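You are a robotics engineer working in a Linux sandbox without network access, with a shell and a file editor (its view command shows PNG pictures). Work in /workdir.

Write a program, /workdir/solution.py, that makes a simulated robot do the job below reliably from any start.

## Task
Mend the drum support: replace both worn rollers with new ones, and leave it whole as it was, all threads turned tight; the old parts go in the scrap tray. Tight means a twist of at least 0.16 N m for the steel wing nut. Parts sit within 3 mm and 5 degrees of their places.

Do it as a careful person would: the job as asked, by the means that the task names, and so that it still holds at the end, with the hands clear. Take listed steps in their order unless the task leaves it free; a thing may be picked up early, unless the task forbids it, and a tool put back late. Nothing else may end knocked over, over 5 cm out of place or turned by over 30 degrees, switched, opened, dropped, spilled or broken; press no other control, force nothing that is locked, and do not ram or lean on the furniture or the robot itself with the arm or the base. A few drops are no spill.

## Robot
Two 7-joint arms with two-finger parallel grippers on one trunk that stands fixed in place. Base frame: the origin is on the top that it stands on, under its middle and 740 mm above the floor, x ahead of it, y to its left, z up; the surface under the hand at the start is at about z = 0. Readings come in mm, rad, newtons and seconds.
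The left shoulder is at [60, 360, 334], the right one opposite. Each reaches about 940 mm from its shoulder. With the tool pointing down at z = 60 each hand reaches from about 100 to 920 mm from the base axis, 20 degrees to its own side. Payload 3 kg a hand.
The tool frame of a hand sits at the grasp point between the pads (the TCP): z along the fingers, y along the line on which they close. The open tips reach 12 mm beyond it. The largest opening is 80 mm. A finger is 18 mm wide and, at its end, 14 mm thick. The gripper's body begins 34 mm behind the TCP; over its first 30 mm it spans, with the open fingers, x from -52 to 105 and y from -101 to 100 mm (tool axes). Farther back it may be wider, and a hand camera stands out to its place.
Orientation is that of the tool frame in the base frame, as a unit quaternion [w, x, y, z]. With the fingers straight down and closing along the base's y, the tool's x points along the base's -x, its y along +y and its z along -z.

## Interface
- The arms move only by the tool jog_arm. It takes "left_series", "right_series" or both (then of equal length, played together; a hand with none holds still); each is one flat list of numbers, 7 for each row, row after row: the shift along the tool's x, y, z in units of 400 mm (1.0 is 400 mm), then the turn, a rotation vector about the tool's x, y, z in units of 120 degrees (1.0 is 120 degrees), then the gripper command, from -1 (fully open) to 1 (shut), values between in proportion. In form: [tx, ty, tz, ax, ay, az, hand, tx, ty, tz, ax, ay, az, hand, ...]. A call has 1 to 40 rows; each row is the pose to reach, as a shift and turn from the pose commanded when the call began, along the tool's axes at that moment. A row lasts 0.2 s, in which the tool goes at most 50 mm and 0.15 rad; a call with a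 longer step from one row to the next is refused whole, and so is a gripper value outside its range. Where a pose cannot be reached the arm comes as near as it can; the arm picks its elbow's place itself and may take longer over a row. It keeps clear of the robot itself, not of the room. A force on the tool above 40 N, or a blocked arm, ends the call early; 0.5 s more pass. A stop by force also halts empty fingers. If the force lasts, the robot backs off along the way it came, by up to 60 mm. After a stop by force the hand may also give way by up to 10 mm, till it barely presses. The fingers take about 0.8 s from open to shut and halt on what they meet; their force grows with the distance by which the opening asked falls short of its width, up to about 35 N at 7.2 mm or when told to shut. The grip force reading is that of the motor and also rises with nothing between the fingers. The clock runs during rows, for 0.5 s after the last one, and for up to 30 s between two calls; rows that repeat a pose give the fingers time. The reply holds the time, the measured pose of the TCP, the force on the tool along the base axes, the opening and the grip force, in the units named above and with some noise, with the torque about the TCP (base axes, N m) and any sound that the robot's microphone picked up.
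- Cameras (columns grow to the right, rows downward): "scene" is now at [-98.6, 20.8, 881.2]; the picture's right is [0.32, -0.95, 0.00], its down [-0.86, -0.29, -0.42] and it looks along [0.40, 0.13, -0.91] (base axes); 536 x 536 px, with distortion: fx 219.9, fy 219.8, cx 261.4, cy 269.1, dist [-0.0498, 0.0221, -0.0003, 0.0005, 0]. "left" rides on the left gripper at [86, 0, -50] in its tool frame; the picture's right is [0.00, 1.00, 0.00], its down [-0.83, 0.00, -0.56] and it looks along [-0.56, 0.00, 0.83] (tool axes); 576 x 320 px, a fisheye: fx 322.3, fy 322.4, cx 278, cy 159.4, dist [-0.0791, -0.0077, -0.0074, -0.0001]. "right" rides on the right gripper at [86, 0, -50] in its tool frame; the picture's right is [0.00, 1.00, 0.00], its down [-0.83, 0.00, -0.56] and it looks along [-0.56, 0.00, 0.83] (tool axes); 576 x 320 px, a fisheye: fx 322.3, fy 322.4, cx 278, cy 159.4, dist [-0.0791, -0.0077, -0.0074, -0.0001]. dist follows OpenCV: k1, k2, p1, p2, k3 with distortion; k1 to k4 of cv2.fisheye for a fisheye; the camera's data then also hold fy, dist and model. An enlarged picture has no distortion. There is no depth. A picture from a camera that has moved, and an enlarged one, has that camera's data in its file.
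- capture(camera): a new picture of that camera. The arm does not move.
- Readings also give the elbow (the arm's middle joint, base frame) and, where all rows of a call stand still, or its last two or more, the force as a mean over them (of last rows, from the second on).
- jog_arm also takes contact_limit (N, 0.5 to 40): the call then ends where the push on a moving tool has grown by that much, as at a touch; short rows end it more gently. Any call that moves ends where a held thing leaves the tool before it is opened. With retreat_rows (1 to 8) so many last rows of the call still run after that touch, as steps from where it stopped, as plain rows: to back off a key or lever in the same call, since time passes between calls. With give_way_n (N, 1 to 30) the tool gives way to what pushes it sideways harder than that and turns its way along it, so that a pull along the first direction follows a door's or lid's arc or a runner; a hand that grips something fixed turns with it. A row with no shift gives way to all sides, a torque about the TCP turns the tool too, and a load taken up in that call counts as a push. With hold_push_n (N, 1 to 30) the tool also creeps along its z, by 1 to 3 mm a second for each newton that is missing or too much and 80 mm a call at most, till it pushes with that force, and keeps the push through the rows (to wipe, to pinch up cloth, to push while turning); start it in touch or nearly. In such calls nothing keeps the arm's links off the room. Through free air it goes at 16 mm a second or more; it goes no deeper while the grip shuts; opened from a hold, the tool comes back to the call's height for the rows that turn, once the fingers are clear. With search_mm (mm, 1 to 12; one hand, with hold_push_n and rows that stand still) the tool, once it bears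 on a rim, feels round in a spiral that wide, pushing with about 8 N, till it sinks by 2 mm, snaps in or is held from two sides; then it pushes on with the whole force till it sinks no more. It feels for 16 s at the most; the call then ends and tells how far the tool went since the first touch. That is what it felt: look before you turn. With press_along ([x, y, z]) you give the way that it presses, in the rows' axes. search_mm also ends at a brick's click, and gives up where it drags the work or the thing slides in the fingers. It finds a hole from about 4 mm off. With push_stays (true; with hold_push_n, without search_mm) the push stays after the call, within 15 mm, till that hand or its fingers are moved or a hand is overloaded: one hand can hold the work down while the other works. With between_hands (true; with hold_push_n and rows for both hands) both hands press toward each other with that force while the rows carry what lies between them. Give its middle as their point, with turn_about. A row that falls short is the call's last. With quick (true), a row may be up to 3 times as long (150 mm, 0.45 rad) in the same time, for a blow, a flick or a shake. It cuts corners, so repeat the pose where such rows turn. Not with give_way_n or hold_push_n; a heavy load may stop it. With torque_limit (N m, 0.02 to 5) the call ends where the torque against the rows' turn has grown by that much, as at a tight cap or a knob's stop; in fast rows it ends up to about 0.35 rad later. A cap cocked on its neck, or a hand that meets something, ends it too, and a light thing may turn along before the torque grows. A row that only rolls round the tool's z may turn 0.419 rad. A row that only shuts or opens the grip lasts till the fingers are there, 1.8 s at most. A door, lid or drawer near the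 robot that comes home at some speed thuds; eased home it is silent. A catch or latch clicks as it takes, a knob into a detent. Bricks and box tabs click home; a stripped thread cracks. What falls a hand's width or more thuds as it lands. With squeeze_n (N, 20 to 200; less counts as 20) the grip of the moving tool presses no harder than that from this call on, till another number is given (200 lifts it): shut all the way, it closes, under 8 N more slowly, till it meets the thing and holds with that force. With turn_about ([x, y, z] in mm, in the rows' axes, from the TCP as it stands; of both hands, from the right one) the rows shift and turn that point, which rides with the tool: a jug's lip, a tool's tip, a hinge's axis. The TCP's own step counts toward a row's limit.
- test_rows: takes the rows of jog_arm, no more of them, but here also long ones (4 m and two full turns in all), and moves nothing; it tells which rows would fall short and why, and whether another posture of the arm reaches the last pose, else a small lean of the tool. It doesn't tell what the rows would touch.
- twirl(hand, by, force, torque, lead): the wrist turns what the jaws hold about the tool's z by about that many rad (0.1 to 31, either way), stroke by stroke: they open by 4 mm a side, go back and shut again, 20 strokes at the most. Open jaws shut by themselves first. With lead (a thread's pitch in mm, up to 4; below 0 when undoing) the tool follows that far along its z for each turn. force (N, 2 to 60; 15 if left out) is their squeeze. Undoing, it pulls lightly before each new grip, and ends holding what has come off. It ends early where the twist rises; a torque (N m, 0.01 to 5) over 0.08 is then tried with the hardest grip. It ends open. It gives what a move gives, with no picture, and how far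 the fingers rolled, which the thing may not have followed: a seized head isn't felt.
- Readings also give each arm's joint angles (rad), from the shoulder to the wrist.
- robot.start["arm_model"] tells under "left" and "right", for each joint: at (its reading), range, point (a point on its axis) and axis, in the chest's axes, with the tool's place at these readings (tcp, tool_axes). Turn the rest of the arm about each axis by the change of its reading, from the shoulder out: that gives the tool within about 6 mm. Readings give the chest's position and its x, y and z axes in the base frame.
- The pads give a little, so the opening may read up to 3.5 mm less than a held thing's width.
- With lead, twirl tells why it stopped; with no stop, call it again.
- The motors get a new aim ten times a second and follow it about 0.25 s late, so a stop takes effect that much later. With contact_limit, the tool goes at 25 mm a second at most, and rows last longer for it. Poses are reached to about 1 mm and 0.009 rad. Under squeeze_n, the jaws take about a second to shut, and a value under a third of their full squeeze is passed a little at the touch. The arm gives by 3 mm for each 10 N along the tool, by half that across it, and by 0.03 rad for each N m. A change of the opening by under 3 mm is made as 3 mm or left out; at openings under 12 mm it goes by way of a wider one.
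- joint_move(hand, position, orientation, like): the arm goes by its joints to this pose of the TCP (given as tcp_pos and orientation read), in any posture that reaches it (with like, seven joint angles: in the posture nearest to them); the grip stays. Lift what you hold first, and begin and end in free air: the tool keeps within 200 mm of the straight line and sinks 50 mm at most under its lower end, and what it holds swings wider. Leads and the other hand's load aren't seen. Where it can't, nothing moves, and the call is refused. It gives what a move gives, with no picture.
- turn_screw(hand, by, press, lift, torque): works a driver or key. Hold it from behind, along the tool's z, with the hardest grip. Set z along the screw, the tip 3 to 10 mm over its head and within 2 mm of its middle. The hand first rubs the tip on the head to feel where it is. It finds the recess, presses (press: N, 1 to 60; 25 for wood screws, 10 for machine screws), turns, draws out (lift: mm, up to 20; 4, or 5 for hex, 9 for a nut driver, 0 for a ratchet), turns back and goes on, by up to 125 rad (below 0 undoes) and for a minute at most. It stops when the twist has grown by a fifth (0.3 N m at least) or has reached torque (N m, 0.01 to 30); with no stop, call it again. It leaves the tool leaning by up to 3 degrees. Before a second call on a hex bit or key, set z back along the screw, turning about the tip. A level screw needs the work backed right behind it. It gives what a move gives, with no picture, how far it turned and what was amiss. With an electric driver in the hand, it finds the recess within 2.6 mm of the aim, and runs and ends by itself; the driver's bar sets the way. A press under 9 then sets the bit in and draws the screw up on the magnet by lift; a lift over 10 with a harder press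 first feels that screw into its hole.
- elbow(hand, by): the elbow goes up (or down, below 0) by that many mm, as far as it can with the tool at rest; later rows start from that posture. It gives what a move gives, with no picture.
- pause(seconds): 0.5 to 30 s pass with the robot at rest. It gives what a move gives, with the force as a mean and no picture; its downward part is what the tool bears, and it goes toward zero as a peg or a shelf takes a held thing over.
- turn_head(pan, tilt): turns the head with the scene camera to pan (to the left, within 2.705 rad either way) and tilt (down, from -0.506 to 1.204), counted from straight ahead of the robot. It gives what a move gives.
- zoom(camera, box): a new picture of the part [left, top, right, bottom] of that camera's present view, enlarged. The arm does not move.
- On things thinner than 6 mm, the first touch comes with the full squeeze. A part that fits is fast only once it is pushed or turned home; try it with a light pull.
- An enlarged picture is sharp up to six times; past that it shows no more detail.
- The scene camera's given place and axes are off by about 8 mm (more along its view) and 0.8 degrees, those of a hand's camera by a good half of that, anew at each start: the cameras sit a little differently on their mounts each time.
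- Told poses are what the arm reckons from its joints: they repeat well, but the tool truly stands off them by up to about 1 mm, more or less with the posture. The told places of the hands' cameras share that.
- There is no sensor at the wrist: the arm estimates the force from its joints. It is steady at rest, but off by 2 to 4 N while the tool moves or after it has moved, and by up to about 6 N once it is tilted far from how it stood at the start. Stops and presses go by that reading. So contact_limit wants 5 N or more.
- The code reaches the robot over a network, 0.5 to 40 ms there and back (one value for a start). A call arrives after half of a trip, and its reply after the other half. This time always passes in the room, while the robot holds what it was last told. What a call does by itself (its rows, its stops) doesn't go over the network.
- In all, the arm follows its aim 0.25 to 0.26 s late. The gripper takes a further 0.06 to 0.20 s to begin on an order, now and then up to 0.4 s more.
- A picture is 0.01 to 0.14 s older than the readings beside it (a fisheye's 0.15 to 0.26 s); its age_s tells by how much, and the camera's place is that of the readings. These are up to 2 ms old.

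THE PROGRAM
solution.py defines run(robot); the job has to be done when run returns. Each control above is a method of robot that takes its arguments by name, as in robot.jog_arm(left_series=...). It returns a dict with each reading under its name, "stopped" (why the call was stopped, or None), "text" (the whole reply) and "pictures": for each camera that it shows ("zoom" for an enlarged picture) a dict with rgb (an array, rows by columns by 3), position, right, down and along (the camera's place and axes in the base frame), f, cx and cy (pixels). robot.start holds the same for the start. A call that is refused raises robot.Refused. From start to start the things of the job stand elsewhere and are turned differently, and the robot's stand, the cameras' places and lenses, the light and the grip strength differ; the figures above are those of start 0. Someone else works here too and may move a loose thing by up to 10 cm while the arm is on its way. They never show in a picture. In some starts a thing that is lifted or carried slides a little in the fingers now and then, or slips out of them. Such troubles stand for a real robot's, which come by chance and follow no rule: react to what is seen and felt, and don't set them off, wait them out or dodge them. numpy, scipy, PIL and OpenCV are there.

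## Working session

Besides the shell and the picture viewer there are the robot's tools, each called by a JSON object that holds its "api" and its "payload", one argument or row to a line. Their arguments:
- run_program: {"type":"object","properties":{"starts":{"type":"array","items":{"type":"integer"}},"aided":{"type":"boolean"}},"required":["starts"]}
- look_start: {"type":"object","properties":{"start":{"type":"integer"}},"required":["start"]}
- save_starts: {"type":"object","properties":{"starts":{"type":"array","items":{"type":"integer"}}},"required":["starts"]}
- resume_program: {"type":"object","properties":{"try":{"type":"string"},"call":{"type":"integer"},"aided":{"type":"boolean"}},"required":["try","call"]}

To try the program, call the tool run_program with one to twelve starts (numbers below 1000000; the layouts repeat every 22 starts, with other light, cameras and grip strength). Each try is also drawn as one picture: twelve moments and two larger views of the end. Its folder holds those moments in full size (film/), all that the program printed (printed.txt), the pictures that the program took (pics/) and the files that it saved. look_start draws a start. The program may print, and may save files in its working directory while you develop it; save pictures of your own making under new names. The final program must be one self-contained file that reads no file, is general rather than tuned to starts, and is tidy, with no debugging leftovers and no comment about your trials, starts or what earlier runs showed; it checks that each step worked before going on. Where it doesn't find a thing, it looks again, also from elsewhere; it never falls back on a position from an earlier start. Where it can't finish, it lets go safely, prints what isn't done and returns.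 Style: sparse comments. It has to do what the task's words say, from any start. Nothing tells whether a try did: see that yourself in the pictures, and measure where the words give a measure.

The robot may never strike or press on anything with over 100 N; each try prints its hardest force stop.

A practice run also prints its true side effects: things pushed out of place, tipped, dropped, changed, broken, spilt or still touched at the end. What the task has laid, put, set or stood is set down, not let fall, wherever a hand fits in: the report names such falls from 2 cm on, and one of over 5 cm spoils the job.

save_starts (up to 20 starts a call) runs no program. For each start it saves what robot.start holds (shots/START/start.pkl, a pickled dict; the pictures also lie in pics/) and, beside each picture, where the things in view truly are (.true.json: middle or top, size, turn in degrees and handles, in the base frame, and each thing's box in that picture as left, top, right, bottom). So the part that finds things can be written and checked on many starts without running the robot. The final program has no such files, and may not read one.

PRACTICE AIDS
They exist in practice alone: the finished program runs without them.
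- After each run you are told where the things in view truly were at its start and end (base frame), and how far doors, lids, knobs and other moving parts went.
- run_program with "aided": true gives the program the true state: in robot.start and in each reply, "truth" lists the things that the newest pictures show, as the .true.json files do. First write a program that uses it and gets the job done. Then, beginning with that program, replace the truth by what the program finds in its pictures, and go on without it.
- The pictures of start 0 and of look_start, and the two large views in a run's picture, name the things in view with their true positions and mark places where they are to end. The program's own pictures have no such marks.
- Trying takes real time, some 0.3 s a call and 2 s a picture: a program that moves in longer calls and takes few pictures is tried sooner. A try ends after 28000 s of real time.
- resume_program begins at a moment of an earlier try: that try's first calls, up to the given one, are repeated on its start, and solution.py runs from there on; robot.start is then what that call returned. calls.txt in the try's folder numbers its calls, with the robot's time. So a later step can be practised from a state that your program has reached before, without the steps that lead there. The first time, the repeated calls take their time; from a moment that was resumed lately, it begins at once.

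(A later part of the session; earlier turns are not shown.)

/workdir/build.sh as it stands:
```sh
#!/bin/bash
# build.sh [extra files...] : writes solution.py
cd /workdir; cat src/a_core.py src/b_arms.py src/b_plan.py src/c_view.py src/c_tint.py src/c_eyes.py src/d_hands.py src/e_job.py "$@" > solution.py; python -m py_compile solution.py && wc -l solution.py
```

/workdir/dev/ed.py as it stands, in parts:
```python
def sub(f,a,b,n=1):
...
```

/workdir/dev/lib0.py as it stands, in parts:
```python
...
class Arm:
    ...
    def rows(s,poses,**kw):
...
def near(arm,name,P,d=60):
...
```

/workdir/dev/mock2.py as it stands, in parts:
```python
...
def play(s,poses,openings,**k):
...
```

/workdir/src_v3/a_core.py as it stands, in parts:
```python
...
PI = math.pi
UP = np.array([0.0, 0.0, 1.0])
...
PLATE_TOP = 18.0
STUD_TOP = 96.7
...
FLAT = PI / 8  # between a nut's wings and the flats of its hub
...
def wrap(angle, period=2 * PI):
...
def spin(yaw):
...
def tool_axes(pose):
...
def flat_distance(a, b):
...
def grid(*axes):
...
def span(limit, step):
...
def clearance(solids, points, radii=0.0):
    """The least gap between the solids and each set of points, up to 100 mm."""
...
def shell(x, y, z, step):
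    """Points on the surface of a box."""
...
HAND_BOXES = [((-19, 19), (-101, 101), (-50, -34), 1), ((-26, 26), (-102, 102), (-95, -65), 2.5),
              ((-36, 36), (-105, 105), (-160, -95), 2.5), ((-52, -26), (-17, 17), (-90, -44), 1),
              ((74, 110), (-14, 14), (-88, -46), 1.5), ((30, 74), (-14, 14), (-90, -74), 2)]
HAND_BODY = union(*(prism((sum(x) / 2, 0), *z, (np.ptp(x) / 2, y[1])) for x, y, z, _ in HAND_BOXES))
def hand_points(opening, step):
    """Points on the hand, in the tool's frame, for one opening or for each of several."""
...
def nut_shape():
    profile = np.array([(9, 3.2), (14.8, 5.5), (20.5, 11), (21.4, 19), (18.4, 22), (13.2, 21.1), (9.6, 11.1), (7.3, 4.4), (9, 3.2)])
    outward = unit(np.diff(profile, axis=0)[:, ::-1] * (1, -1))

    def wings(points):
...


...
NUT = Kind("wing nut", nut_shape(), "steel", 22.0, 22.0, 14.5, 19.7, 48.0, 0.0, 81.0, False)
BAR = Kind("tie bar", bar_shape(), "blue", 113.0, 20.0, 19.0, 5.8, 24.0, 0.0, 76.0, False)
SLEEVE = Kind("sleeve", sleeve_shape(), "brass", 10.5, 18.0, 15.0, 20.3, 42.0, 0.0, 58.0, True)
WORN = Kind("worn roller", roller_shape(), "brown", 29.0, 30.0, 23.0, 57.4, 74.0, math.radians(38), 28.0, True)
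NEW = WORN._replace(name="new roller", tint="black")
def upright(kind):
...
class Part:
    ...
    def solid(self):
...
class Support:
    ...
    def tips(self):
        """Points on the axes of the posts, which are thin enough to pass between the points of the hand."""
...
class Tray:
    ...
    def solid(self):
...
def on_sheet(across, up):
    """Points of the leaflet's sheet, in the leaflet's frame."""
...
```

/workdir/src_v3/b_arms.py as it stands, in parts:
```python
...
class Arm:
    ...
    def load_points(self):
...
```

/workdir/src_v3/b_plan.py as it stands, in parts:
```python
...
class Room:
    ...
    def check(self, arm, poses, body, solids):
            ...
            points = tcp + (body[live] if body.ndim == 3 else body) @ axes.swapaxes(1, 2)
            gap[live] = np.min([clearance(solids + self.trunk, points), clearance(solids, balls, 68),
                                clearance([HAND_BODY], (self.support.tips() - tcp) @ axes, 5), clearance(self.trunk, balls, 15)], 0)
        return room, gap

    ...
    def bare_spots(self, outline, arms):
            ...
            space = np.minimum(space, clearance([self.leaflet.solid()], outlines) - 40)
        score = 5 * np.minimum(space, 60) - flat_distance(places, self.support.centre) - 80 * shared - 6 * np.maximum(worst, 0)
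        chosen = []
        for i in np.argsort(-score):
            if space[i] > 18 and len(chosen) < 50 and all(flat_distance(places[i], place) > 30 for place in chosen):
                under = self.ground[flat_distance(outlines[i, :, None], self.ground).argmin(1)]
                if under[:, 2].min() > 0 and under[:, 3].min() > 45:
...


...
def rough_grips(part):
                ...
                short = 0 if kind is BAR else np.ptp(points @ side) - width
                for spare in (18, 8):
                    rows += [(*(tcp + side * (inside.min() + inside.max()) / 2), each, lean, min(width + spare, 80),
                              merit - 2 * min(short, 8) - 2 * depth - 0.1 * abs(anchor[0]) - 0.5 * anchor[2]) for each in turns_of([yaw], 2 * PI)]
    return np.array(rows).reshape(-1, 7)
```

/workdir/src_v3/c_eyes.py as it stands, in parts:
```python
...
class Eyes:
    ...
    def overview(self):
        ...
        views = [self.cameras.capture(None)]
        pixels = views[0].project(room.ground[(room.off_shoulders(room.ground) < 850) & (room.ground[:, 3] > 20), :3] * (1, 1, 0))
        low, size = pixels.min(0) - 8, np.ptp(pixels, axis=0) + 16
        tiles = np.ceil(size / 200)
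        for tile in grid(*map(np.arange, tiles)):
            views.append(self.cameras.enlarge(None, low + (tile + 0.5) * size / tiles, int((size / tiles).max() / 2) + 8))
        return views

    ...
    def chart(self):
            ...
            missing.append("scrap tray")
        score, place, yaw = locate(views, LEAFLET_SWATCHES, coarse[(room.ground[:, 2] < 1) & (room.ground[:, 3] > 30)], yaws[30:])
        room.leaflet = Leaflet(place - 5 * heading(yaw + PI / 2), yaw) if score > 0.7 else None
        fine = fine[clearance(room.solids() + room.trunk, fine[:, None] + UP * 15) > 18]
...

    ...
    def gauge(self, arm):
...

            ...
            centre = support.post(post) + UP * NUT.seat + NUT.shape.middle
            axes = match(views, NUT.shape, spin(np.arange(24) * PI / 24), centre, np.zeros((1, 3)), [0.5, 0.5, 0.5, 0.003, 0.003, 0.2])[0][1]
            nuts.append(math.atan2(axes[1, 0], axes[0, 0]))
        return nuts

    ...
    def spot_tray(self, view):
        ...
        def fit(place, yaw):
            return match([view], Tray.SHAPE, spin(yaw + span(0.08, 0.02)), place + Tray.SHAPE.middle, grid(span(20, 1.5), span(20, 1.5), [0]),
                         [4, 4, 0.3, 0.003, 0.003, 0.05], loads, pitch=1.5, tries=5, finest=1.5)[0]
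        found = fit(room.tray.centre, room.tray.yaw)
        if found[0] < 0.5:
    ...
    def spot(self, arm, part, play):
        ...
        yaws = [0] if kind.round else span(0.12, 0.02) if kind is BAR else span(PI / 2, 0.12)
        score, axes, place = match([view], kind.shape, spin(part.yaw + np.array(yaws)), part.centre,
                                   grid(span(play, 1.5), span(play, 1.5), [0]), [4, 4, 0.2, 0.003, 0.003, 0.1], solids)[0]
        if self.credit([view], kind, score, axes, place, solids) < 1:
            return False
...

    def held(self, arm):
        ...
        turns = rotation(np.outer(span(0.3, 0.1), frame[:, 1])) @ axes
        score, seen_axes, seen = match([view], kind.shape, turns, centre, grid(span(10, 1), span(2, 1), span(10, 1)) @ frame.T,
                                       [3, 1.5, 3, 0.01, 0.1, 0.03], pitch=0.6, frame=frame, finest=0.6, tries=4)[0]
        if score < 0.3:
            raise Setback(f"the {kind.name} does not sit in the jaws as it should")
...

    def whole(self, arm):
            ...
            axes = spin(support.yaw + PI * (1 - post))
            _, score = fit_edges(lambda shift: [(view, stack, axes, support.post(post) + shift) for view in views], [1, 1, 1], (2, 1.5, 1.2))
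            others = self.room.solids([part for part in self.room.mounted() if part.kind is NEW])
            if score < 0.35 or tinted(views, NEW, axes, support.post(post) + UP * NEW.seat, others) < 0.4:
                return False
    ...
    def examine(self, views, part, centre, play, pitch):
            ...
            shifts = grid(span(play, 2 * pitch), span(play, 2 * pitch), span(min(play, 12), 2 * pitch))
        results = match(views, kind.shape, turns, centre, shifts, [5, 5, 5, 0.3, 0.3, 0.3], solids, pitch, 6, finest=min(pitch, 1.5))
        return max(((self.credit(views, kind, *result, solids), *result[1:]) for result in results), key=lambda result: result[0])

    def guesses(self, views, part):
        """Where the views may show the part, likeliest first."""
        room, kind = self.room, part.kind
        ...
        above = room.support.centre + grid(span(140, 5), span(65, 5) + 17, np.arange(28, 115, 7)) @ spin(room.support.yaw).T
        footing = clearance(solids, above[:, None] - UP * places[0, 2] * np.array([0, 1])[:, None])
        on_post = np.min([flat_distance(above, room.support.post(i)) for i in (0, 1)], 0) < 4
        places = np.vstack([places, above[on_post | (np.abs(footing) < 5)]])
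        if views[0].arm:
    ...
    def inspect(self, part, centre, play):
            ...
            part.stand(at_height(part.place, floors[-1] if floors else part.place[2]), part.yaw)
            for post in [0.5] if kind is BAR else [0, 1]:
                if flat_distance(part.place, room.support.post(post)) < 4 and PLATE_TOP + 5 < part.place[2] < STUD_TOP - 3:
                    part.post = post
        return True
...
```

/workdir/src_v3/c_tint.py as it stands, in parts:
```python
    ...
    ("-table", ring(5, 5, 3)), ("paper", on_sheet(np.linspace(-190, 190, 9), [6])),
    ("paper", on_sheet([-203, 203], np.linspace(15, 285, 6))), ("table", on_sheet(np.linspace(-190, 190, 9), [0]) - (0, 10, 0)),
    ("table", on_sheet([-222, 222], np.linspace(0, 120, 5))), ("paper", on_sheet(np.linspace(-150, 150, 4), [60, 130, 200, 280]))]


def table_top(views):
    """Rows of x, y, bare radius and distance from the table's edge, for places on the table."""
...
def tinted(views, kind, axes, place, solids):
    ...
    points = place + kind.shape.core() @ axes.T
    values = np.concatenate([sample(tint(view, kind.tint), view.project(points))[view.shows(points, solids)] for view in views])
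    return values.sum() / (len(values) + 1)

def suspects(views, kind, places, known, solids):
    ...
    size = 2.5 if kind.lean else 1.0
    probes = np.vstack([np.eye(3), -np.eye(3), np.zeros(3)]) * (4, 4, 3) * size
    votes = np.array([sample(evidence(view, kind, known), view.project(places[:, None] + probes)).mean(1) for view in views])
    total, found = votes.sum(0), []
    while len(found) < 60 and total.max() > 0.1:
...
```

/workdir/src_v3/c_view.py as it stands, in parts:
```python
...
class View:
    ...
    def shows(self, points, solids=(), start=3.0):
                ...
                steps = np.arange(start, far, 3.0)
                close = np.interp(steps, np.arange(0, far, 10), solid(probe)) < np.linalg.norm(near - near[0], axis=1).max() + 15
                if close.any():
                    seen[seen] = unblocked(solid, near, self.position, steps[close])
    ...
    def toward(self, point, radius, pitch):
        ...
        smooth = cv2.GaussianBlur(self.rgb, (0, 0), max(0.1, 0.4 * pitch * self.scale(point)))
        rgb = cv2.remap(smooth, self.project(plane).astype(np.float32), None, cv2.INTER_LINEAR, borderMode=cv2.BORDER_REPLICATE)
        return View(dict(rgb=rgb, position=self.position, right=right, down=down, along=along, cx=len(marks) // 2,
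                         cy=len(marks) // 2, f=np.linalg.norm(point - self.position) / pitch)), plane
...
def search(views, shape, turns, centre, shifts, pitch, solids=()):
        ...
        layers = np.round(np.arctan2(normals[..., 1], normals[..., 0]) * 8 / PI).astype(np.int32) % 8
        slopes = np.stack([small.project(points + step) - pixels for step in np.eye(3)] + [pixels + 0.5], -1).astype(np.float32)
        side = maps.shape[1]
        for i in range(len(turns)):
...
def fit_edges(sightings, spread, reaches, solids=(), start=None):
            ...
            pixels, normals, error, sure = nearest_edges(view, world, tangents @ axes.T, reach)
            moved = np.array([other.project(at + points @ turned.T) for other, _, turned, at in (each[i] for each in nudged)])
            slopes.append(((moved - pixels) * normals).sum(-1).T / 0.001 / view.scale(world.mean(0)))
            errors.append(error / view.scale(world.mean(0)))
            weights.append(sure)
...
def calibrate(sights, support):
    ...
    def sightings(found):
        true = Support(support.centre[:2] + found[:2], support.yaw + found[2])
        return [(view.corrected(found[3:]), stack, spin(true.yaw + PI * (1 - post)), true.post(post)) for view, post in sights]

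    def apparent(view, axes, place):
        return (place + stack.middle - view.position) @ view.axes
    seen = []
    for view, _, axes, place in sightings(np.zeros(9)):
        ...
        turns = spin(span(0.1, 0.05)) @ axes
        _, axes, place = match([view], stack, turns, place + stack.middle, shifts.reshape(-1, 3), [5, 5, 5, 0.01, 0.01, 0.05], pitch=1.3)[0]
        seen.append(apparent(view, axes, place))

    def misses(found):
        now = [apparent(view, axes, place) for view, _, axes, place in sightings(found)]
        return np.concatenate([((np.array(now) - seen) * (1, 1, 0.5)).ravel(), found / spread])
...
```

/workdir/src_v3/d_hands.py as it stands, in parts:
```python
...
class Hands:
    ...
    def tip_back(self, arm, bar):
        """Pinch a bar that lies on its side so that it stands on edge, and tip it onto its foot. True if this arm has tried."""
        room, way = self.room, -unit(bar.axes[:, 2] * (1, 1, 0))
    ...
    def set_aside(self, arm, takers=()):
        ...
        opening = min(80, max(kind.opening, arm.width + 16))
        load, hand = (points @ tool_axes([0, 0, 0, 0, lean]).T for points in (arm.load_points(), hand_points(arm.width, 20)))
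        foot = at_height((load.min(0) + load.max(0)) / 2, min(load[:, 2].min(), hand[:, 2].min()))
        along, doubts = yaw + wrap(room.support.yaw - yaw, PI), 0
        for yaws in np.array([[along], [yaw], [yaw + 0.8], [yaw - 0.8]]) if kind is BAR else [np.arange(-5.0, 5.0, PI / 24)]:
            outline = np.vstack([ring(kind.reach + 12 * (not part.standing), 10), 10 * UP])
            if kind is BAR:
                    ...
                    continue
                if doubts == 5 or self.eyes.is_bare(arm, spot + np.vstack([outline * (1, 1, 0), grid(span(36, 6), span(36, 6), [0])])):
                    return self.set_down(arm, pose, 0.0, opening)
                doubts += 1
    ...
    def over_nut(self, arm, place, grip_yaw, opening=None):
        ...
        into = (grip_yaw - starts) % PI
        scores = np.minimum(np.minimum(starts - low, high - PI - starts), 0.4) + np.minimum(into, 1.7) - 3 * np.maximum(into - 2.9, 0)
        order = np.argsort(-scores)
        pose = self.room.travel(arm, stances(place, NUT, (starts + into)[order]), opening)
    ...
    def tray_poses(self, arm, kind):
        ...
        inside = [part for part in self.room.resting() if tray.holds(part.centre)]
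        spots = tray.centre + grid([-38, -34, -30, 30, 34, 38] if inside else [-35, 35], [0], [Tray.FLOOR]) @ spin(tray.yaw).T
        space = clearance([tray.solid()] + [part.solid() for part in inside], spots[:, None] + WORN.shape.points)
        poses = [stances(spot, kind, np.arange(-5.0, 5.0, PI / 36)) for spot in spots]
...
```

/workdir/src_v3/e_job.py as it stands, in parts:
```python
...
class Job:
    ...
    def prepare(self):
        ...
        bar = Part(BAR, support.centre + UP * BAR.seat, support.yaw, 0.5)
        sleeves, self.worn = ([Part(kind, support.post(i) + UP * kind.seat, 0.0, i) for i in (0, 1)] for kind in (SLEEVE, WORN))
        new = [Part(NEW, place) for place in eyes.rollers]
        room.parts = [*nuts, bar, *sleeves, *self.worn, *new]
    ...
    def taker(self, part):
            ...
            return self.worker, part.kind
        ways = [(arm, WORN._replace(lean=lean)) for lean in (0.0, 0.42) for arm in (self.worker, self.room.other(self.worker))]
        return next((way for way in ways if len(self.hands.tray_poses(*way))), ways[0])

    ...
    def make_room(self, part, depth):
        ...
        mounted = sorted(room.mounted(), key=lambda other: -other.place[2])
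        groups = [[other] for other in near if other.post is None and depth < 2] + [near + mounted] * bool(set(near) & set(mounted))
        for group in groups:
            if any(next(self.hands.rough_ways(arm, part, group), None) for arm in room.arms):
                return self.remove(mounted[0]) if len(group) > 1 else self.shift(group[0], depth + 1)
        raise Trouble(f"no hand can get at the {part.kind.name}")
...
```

```bash
cd /workdir; cat dev/ed.py; PYTHONPATH=dev python - <<'EOF'
from ed import *
sub('A','''    profile = np.array([(9, 3.2), (14.8, 5.5), (20.5, 11), (21.4, 19), (18.4, 22), (13.2, 21.1), (9.6, 11.1), (7.3, 4.4), (9, 3.2)])
''','''    profile = np.array([(9, 3.2), (14.8, 5.5), (20.5, 11), (21.4, 19), (18.4, 22),
                        (13.2, 21.1), (9.6, 11.1), (7.3, 4.4), (9, 3.2)])
''')
sub('P','''            gap[live] = np.min([clearance(solids + self.trunk, points), clearance(solids, balls, 68),
                                clearance([HAND_BODY], (self.support.tips() - tcp) @ axes, 5), clearance(self.trunk, balls, 15)], 0)
''','''            tips = (self.support.tips() - tcp) @ axes
            gap[live] = np.min([clearance(solids + self.trunk, points), clearance([HAND_BODY], tips, 5),
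                                clearance(solids, balls, 68), clearance(self.trunk, balls, 15)], 0)
''')
sub('P','''        score = 5 * np.minimum(space, 60) - flat_distance(places, self.support.centre) - 80 * shared - 6 * np.maximum(worst, 0)
''','''        away = flat_distance(places, self.support.centre)
        score = 5 * np.minimum(space, 60) - away - 80 * shared - 6 * np.maximum(worst, 0)
''')
sub('P','''                for spare in (18, 8):
                    rows += [(*(tcp + side * (inside.min() + inside.max()) / 2), each, lean, min(width + spare, 80),
                              merit - 2 * min(short, 8) - 2 * depth - 0.1 * abs(anchor[0]) - 0.5 * anchor[2]) for each in turns_of([yaw], 2 * PI)]
''','''                middle = tcp + side * (inside.min() + inside.max()) / 2
                worth = merit - 2 * min(short, 8) - 2 * depth - 0.1 * abs(anchor[0]) - 0.5 * anchor[2]
                rows += [(*middle, each, lean, min(width + spare, 80), worth)
                         for spare in (18, 8) for each in turns_of([yaw], 2 * PI)]
''')
sub('E','''        pixels = views[0].project(room.ground[(room.off_shoulders(room.ground) < 850) & (room.ground[:, 3] > 20), :3] * (1, 1, 0))
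''','''        reached = (room.off_shoulders(room.ground) < 850) & (room.ground[:, 3] > 20)
        pixels = views[0].project(room.ground[reached, :3] * (1, 1, 0))
''')
sub('E','''        score, place, yaw = locate(views, LEAFLET_SWATCHES, coarse[(room.ground[:, 2] < 1) & (room.ground[:, 3] > 30)], yaws[30:])
''','''        covered = (room.ground[:, 2] < 1) & (room.ground[:, 3] > 30)
        score, place, yaw = locate(views, LEAFLET_SWATCHES, coarse[covered], yaws[30:])
''')
sub('E','''            axes = match(views, NUT.shape, spin(np.arange(24) * PI / 24), centre, np.zeros((1, 3)), [0.5, 0.5, 0.5, 0.003, 0.003, 0.2])[0][1]
''','''            _, axes, _ = match(views, NUT.shape, spin(np.arange(24) * PI / 24), centre, np.zeros((1, 3)),
                               [0.5, 0.5, 0.5, 0.003, 0.003, 0.2])[0]
''')
sub('E','''            return match([view], Tray.SHAPE, spin(yaw + span(0.08, 0.02)), place + Tray.SHAPE.middle, grid(span(20, 1.5), span(20, 1.5), [0]),
                         [4, 4, 0.3, 0.003, 0.003, 0.05], loads, pitch=1.5, tries=5, finest=1.5)[0]
''','''            shifts = grid(span(20, 1.5), span(20, 1.5), [0])
            return match([view], Tray.SHAPE, spin(yaw + span(0.08, 0.02)), place + Tray.SHAPE.middle, shifts,
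                         [4, 4, 0.3, 0.003, 0.003, 0.05], loads, pitch=1.5, tries=5, finest=1.5)[0]
''')
sub('E','''        score, seen_axes, seen = match([view], kind.shape, turns, centre, grid(span(10, 1), span(2, 1), span(10, 1)) @ frame.T,
                                       [3, 1.5, 3, 0.01, 0.1, 0.03], pitch=0.6, frame=frame, finest=0.6, tries=4)[0]
''','''        shifts = grid(span(10, 1), span(2, 1), span(10, 1)) @ frame.T
        score, seen_axes, seen = match([view], kind.shape, turns, centre, shifts, [3, 1.5, 3, 0.01, 0.1, 0.03],
                                       pitch=0.6, frame=frame, finest=0.6, tries=4)[0]
''')
sub('E','''            _, score = fit_edges(lambda shift: [(view, stack, axes, support.post(post) + shift) for view in views], [1, 1, 1], (2, 1.5, 1.2))
''','''            _, score = fit_edges(lambda shift: [(view, stack, axes, support.post(post) + shift) for view in views],
                                 [1, 1, 1], (2, 1.5, 1.2))
''')
sub('E','''        results = match(views, kind.shape, turns, centre, shifts, [5, 5, 5, 0.3, 0.3, 0.3], solids, pitch, 6, finest=min(pitch, 1.5))
        return max(((self.credit(views, kind, *result, solids), *result[1:]) for result in results), key=lambda result: result[0])
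''','''        results = match(views, kind.shape, turns, centre, shifts, [5, 5, 5, 0.3, 0.3, 0.3], solids,
                        pitch=pitch, tries=6, finest=min(pitch, 1.5))
        credited = [(self.credit(views, kind, *result, solids), *result[1:]) for result in results]
        return max(credited, key=lambda result: result[0])
''')
sub('C','''    ("paper", on_sheet([-203, 203], np.linspace(15, 285, 6))), ("table", on_sheet(np.linspace(-190, 190, 9), [0]) - (0, 10, 0)),
    ("table", on_sheet([-222, 222], np.linspace(0, 120, 5))), ("paper", on_sheet(np.linspace(-150, 150, 4), [60, 130, 200, 280]))]
''','''    ("paper", on_sheet([-203, 203], np.linspace(15, 285, 6))),
    ("table", on_sheet(np.linspace(-190, 190, 9), [0]) - (0, 10, 0)),
    ("table", on_sheet([-222, 222], np.linspace(0, 120, 5))),
    ("paper", on_sheet(np.linspace(-150, 150, 4), [60, 130, 200, 280]))]
''')
sub('C','''    values = np.concatenate([sample(tint(view, kind.tint), view.project(points))[view.shows(points, solids)] for view in views])
''','''    values = np.concatenate([tint_at([view], kind.tint, points)[view.shows(points, solids)] for view in views])
''')
sub('C','''    probes = np.vstack([np.eye(3), -np.eye(3), np.zeros(3)]) * (4, 4, 3) * size
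    votes = np.array([sample(evidence(view, kind, known), view.project(places[:, None] + probes)).mean(1) for view in views])
''','''    probes = places[:, None] + np.vstack([np.eye(3), -np.eye(3), np.zeros(3)]) * (4, 4, 3) * size
    votes = np.array([sample(evidence(view, kind, known), view.project(probes)).mean(1) for view in views])
''')
sub('V','''                close = np.interp(steps, np.arange(0, far, 10), solid(probe)) < np.linalg.norm(near - near[0], axis=1).max() + 15
''','''                spread = np.linalg.norm(near - near[0], axis=1).max()
                close = np.interp(steps, np.arange(0, far, 10), solid(probe)) < spread + 15
''')
sub('V','''        rgb = cv2.remap(smooth, self.project(plane).astype(np.float32), None, cv2.INTER_LINEAR, borderMode=cv2.BORDER_REPLICATE)
''','''        pixels = self.project(plane).astype(np.float32)
        rgb = cv2.remap(smooth, pixels, None, cv2.INTER_LINEAR, borderMode=cv2.BORDER_REPLICATE)
''')
sub('V','''        slopes = np.stack([small.project(points + step) - pixels for step in np.eye(3)] + [pixels + 0.5], -1).astype(np.float32)
''','''        slopes = [small.project(points + step) - pixels for step in np.eye(3)]
        slopes = np.stack([*slopes, pixels + 0.5], -1).astype(np.float32)
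''')
sub('V','''            moved = np.array([other.project(at + points @ turned.T) for other, _, turned, at in (each[i] for each in nudged)])
''','''            moved = np.array([other.project(at + points @ turned.T)
                              for other, _, turned, at in (each[i] for each in nudged)])
''')
sub('V','''        return [(view.corrected(found[3:]), stack, spin(true.yaw + PI * (1 - post)), true.post(post)) for view, post in sights]

    def apparent(view, axes, place):
''','''        return [(view.corrected(found[3:]), stack, spin(true.yaw + PI * (1 - post)), true.post(post))
                for view, post in sights]

    def apparent(view, place):
''')
sub('V','''        _, axes, place = match([view], stack, turns, place + stack.middle, shifts.reshape(-1, 3), [5, 5, 5, 0.01, 0.01, 0.05], pitch=1.3)[0]
        seen.append(apparent(view, axes, place))
''','''        _, _, place = match([view], stack, turns, place + stack.middle, shifts.reshape(-1, 3),
                            [5, 5, 5, 0.01, 0.01, 0.05], pitch=1.3)[0]
        seen.append(apparent(view, place))
''')
sub('V','''[apparent(view, axes, place) for view, _, axes, place in sightings(found)]''','''[apparent(view, place) for view, _, _, place in sightings(found)]''')
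sub('H','''"""Pinch a bar that lies on its side so that it stands on edge, and tip it onto its foot. True if this arm has tried."""''','''"""Pinch a bar that lies on its side till it stands on edge, and tip it onto its foot. True if tried."""''')
sub('H','''        load, hand = (points @ tool_axes([0, 0, 0, 0, lean]).T for points in (arm.load_points(), hand_points(arm.width, 20)))
''','''        axes = tool_axes([0, 0, 0, 0, lean])
        load, hand = arm.load_points() @ axes.T, hand_points(arm.width, 20) @ axes.T
''')
sub('H','''        for yaws in np.array([[along], [yaw], [yaw + 0.8], [yaw - 0.8]]) if kind is BAR else [np.arange(-5.0, 5.0, PI / 24)]:
''','''        choices = [[along], [yaw], [yaw + 0.8], [yaw - 0.8]] if kind is BAR else [np.arange(-5.0, 5.0, PI / 24)]
        for yaws in np.array(choices):
''')
sub('H','''                if doubts == 5 or self.eyes.is_bare(arm, spot + np.vstack([outline * (1, 1, 0), grid(span(36, 6), span(36, 6), [0])])):
''','''                patch = spot + np.vstack([outline * (1, 1, 0), grid(span(36, 6), span(36, 6), [0])])
                if doubts == 5 or self.eyes.is_bare(arm, patch):
''')
sub('H','''        scores = np.minimum(np.minimum(starts - low, high - PI - starts), 0.4) + np.minimum(into, 1.7) - 3 * np.maximum(into - 2.9, 0)
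''','''        margin = np.minimum(starts - low, high - PI - starts)
        scores = np.minimum(margin, 0.4) + np.minimum(into, 1.7) - 3 * np.maximum(into - 2.9, 0)
''')
sub('H','''        spots = tray.centre + grid([-38, -34, -30, 30, 34, 38] if inside else [-35, 35], [0], [Tray.FLOOR]) @ spin(tray.yaw).T
''','''        offsets = [-38, -34, -30, 30, 34, 38] if inside else [-35, 35]
        spots = tray.centre + grid(offsets, [0], [Tray.FLOOR]) @ spin(tray.yaw).T
''')
sub('J','''        sleeves, self.worn = ([Part(kind, support.post(i) + UP * kind.seat, 0.0, i) for i in (0, 1)] for kind in (SLEEVE, WORN))
''','''        sleeves = [Part(SLEEVE, support.post(i) + UP * SLEEVE.seat, 0.0, i) for i in (0, 1)]
        self.worn = [Part(WORN, support.post(i) + UP * WORN.seat, 0.0, i) for i in (0, 1)]
''')
sub('J','''        ways = [(arm, WORN._replace(lean=lean)) for lean in (0.0, 0.42) for arm in (self.worker, self.room.other(self.worker))]
''','''        arms = self.worker, self.room.other(self.worker)
        ways = [(arm, WORN._replace(lean=lean)) for lean in (0.0, 0.42) for arm in arms]
''')
sub('J','''        groups = [[other] for other in near if other.post is None and depth < 2] + [near + mounted] * bool(set(near) & set(mounted))
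''','''        groups = [[other] for other in near if other.post is None and depth < 2]
        if set(near) & set(mounted):
            groups.append(near + mounted)
''')
EOF
awk 'length>120 {print FILENAME":"FNR": "$0}' src/*.py
```

```text
def sub(f,a,b,n=1):
    f={'A':'src/a_core.py','B':'src/b_arms.py','P':'src/b_plan.py','V':'src/c_view.py','C':'src/c_tint.py','E':'src/c_eyes.py','H':'src/d_hands.py','J':'src/e_job.py','T':'dev/trace.py'}.get(f,f)
    s=open(f).read(); assert s.count(a)==n,(f,a,s.count(a)); open(f,'w').write(s.replace(a,b))
def cut(f,a,z,b):
    f={'A':'src/a_core.py','B':'src/b_arms.py','P':'src/b_plan.py','V':'src/c_view.py','C':'src/c_tint.py','E':'src/c_eyes.py','H':'src/d_hands.py','J':'src/e_job.py','T':'dev/trace.py'}.get(f,f)
    s=open(f).read(); i=s.index(a); j=s.index(z,i+1) if z else len(s); open(f,'w').write(s[:i]+b+s[j:])
src/a_core.py:173:     points = np.vstack([finger, finger * (1, -1, 1), *(shell(x, y, z, step * coarse) for x, y, z, coarse in HAND_BOXES)])
src/b_plan.py:31:         return [part for part in self.parts if not (part.lost or part in ignore or part in [arm.load for arm in self.arms])]
src/b_plan.py:141:         apart = np.minimum(flat_distance(spots, self.support.centre), flat_distance(spots, self.other(arm).chain.shoulder))
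src/b_plan.py:153:         spots = self.ground[(self.ground[:, 2] > 30) & (self.ground[:, 3] > 90) & (self.off_shoulders(self.ground) > 260)]
src/c_eyes.py:62:             views.append(self.cameras.enlarge(None, low + (tile + 0.5) * size / tiles, int((size / tiles).max() / 2) + 8))
src/c_eyes.py:240:                                    grid(span(play, 1.5), span(play, 1.5), [0]), [4, 4, 0.2, 0.003, 0.003, 0.1], solids)[0]
src/c_eyes.py:318:         above = room.support.centre + grid(span(140, 5), span(65, 5) + 17, np.arange(28, 115, 7)) @ spin(room.support.yaw).T
src/c_eyes.py:349:                 if flat_distance(part.place, room.support.post(post)) < 4 and PLATE_TOP + 5 < part.place[2] < STUD_TOP - 3:
src/c_eyes.py:364:             for centre in [centre for centre in guesses if sum(np.linalg.norm(centre - old) < 12 for old in tried) < 2][:3]:
src/c_tint.py:50:     return np.mean([tint_at(views, name, places[:, None, None] + points @ turns).mean(-1) for name, points in swatches], 0)
src/d_hands.py:45:         square = wrap(pose[3] - FLAT - part.yaw, PI / 4) if kind is NUT else wrap(pose[3] - part.yaw, PI) * (kind is BAR)
src/d_hands.py:133:         sweep = np.outer(pushes, [*way, 0, 0]) + np.outer(np.interp(range(16), (0, 4, 7, 13), (0, 7, 8, 12)), [*UP, 0, 0])
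src/d_hands.py:197:                 poses = room.rank(arm, np.column_stack([spot - spin(yaws) @ foot, yaws, np.full(len(yaws), lean)]), opening)
src/d_hands.py:237:             pose = np.array([0, 0, 0, yaw, np.clip(righting(part, *arm.pose[3:])[0], arm.pose[4] - 0.3, arm.pose[4] + 0.3)])
src/d_hands.py:282:         """Go over a post at that yaw or its opposite. Return the pose, and the lower end of a half turn that holds it."""
src/d_hands.py:305:         if not (arm.play(rows[:half], 56) and arm.play([*rows[half:], pose, pose], [56] * (len(rows) - half + 1) + [0])):
src/d_hands.py:357:         return self.room.rank(arm, np.vstack(poses)[space > 2], WORN.width + 8, bonus=3 * np.minimum(space[space > 2], 8))
src/e_job.py:39:         reaches = sum(hands.can_take(arm, part, NEW) for part in new) + 2 * (len(hands.tray_poses(arm, upright(WORN))) > 0)
```

```bash
cd /workdir; PYTHONPATH=dev python - <<'EOF'
from ed import *
sub('A','''    points = np.vstack([finger, finger * (1, -1, 1), *(shell(x, y, z, step * coarse) for x, y, z, coarse in HAND_BOXES)])
''','''    body = [shell(x, y, z, step * coarse) for x, y, z, coarse in HAND_BOXES]
    points = np.vstack([finger, finger * (1, -1, 1), *body])
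''')
sub('P','''        return [part for part in self.parts if not (part.lost or part in ignore or part in [arm.load for arm in self.arms])]
''','''        loads = [arm.load for arm in self.arms]
        return [part for part in self.parts if not (part.lost or part in ignore or part in loads)]
''')
sub('P','''        apart = np.minimum(flat_distance(spots, self.support.centre), flat_distance(spots, self.other(arm).chain.shoulder))
''','''        partner = self.other(arm).chain.shoulder
        apart = np.minimum(flat_distance(spots, self.support.centre), flat_distance(spots, partner))
''')
sub('P','''        spots = self.ground[(self.ground[:, 2] > 30) & (self.ground[:, 3] > 90) & (self.off_shoulders(self.ground) > 260)]
''','''        ground = self.ground
        spots = ground[(ground[:, 2] > 30) & (ground[:, 3] > 90) & (self.off_shoulders(ground) > 260)]
''')
sub('P','''under = self.ground[flat_distance(outlines[i, :, None], self.ground).argmin(1)]''','''under = ground[flat_distance(outlines[i, :, None], ground).argmin(1)]''')
sub('E','''        for tile in grid(*map(np.arange, tiles)):
            views.append(self.cameras.enlarge(None, low + (tile + 0.5) * size / tiles, int((size / tiles).max() / 2) + 8))
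''','''        half = int((size / tiles).max() / 2) + 8
        for tile in grid(*map(np.arange, tiles)):
            views.append(self.cameras.enlarge(None, low + (tile + 0.5) * size / tiles, half))
''')
sub('E','''        score, axes, place = match([view], kind.shape, spin(part.yaw + np.array(yaws)), part.centre,
                                   grid(span(play, 1.5), span(play, 1.5), [0]), [4, 4, 0.2, 0.003, 0.003, 0.1], solids)[0]
''','''        shifts = grid(span(play, 1.5), span(play, 1.5), [0])
        score, axes, place = match([view], kind.shape, spin(part.yaw + np.array(yaws)), part.centre, shifts,
                                   [4, 4, 0.2, 0.003, 0.003, 0.1], solids)[0]
''')
sub('E','''        above = room.support.centre + grid(span(140, 5), span(65, 5) + 17, np.arange(28, 115, 7)) @ spin(room.support.yaw).T
''','''        above = grid(span(140, 5), span(65, 5) + 17, np.arange(28, 115, 7))
        above = room.support.centre + above @ spin(room.support.yaw).T
''')
sub('E','''        footing = clearance(solids, above''','''        gap = clearance(solids, above''')
sub('E','''(np.abs(footing) < 5)''','''(np.abs(gap) < 5)''')
sub('E','''            for post in [0.5] if kind is BAR else [0, 1]:
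                if flat_distance(part.place, room.support.post(post)) < 4 and PLATE_TOP + 5 < part.place[2] < STUD_TOP - 3:
''','''            raised = PLATE_TOP + 5 < part.place[2] < STUD_TOP - 3
            for post in [0.5] if kind is BAR else [0, 1]:
                if raised and flat_distance(part.place, room.support.post(post)) < 4:
''')
sub('E','''            for centre in [centre for centre in guesses if sum(np.linalg.norm(centre - old) < 12 for old in tried) < 2][:3]:
''','''            fresh = [centre for centre in guesses if sum(np.linalg.norm(centre - old) < 12 for old in tried) < 2]
            for centre in fresh[:3]:
''')
sub('C','''    return np.mean([tint_at(views, name, places[:, None, None] + points @ turns).mean(-1) for name, points in swatches], 0)
''','''    shares = [tint_at(views, name, places[:, None, None] + points @ turns).mean(-1) for name, points in swatches]
    return np.mean(shares, 0)
''')
sub('H','''        square = wrap(pose[3] - FLAT - part.yaw, PI / 4) if kind is NUT else wrap(pose[3] - part.yaw, PI) * (kind is BAR)
''','''        askew = pose[3] - part.yaw
        square = wrap(askew - FLAT, PI / 4) if kind is NUT else wrap(askew, PI) * (kind is BAR)
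''')
sub('H','''        sweep = np.outer(pushes, [*way, 0, 0]) + np.outer(np.interp(range(16), (0, 4, 7, 13), (0, 7, 8, 12)), [*UP, 0, 0])
''','''        rises = np.interp(range(16), (0, 4, 7, 13), (0, 7, 8, 12))
        sweep = np.outer(pushes, [*way, 0, 0]) + np.outer(rises, [*UP, 0, 0])
''')
sub('H','''                poses = room.rank(arm, np.column_stack([spot - spin(yaws) @ foot, yaws, np.full(len(yaws), lean)]), opening)
''','''                poses = np.column_stack([spot - spin(yaws) @ foot, yaws, np.full(len(yaws), lean)])
                poses = room.rank(arm, poses, opening)
''')
sub('H','''            pose = np.array([0, 0, 0, yaw, np.clip(righting(part, *arm.pose[3:])[0], arm.pose[4] - 0.3, arm.pose[4] + 0.3)])
''','''            lean = np.clip(righting(part, *arm.pose[3:])[0], arm.pose[4] - 0.3, arm.pose[4] + 0.3)
            pose = np.array([0, 0, 0, yaw, lean])
''')
sub('H','''"""Go over a post at that yaw or its opposite. Return the pose, and the lower end of a half turn that holds it."""''','''"""Go over a post at that yaw or its opposite. Return the pose, and where a half turn through it begins."""''')
sub('H','''        if not (arm.play(rows[:half], 56) and arm.play([*rows[half:], pose, pose], [56] * (len(rows) - half + 1) + [0])):
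''','''        openings = [56] * (len(rows) - half + 1) + [0]
        if not (arm.play(rows[:half], 56) and arm.play([*rows[half:], pose, pose], openings)):
''')
sub('H','''        return self.room.rank(arm, np.vstack(poses)[space > 2], WORN.width + 8, bonus=3 * np.minimum(space[space > 2], 8))
''','''        roomy = space > 2
        return self.room.rank(arm, np.vstack(poses)[roomy], WORN.width + 8, bonus=3 * np.minimum(space[roomy], 8))
''')
sub('J','''        reaches = sum(hands.can_take(arm, part, NEW) for part in new) + 2 * (len(hands.tray_poses(arm, upright(WORN))) > 0)
        return 100 * turns + reaches - flat_distance(np.array(posts), arm.chain.shoulder).max() / 300
''','''        fetches = sum(hands.can_take(arm, part, NEW) for part in new)
        scraps = len(hands.tray_poses(arm, upright(WORN))) > 0
        return 100 * turns + fetches + 2 * scraps - flat_distance(np.array(posts), arm.chain.shoulder).max() / 300
''')
EOF
awk 'length>120 {print FILENAME":"FNR": "$0}' src/*.py; ./build.sh; time python dev/mock2.py 1100 22 0.04
```

```text
2186 solution.py
1100 base 0 OK calls 486 23s left ('wing nut', [294.0, 2.0, 8.0], 127) 
1101 base 1 OK calls 437 12s left  
1102 base 2 OK calls 435 18s left  
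1103 base 3 OK calls 436 13s left  
1104 base 4 OK calls 485 22s left ('wing nut', [630.0, 346.0, 8.0], 127) 
1105 base 5 OK calls 460 15s left ('worn roller', [172.0, -146.0, 15.0], 0) 
1106 base 6 OK calls 478 15s left ('worn roller', [228.0, 414.0, 15.0], 0) 
1107 base 7 OK calls 435 12s left  
1108 base 8 OK calls 466 31s left ('tie bar', [327.0, 324.0, 10.0], 0) 
1109 base 9 OK calls 467 23s left ('wing nut', [80.0, 77.0, 11.0], 0) 
1110 base 10 OK calls 486 21s left ('wing nut', [269.0, -111.0, 8.0], 127) 
1111 base 11 OK calls 479 21s left ('new roller', [141.0, -95.0, 29.0], 90) 
1112 base 12 OK calls 494 15s right ('sleeve', [649.0, -237.0, 9.0], 0) 
1113 base 13 OK calls 458 14s left ('new roller', [363.0, -92.0, 15.0], 0) 
1114 base 14 OK calls 470 16s right ('sleeve', [465.0, 151.0, 9.0], 0) 
1115 base 15 OK calls 466 21s left ('wing nut', [524.0, 498.0, 11.0], 90) 
1116 base 16 OK calls 436 18s left  
1117 base 17 OK calls 487 17s left ('sleeve', [402.0, 113.0, 10.0], 90) 
1118 base 18 OK calls 472 22s left ('wing nut', [211.0, 82.0, 11.0], 0) 
1119 base 19 OK calls 436 13s left  
1120 base 20 OK calls 459 21s left ('new roller', [42.0, -165.0, 15.0], 0) 
1121 base 21 OK calls 441 12s right  
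real	3m26.766s
user	6m14.596s
sys	0m22.129s
```

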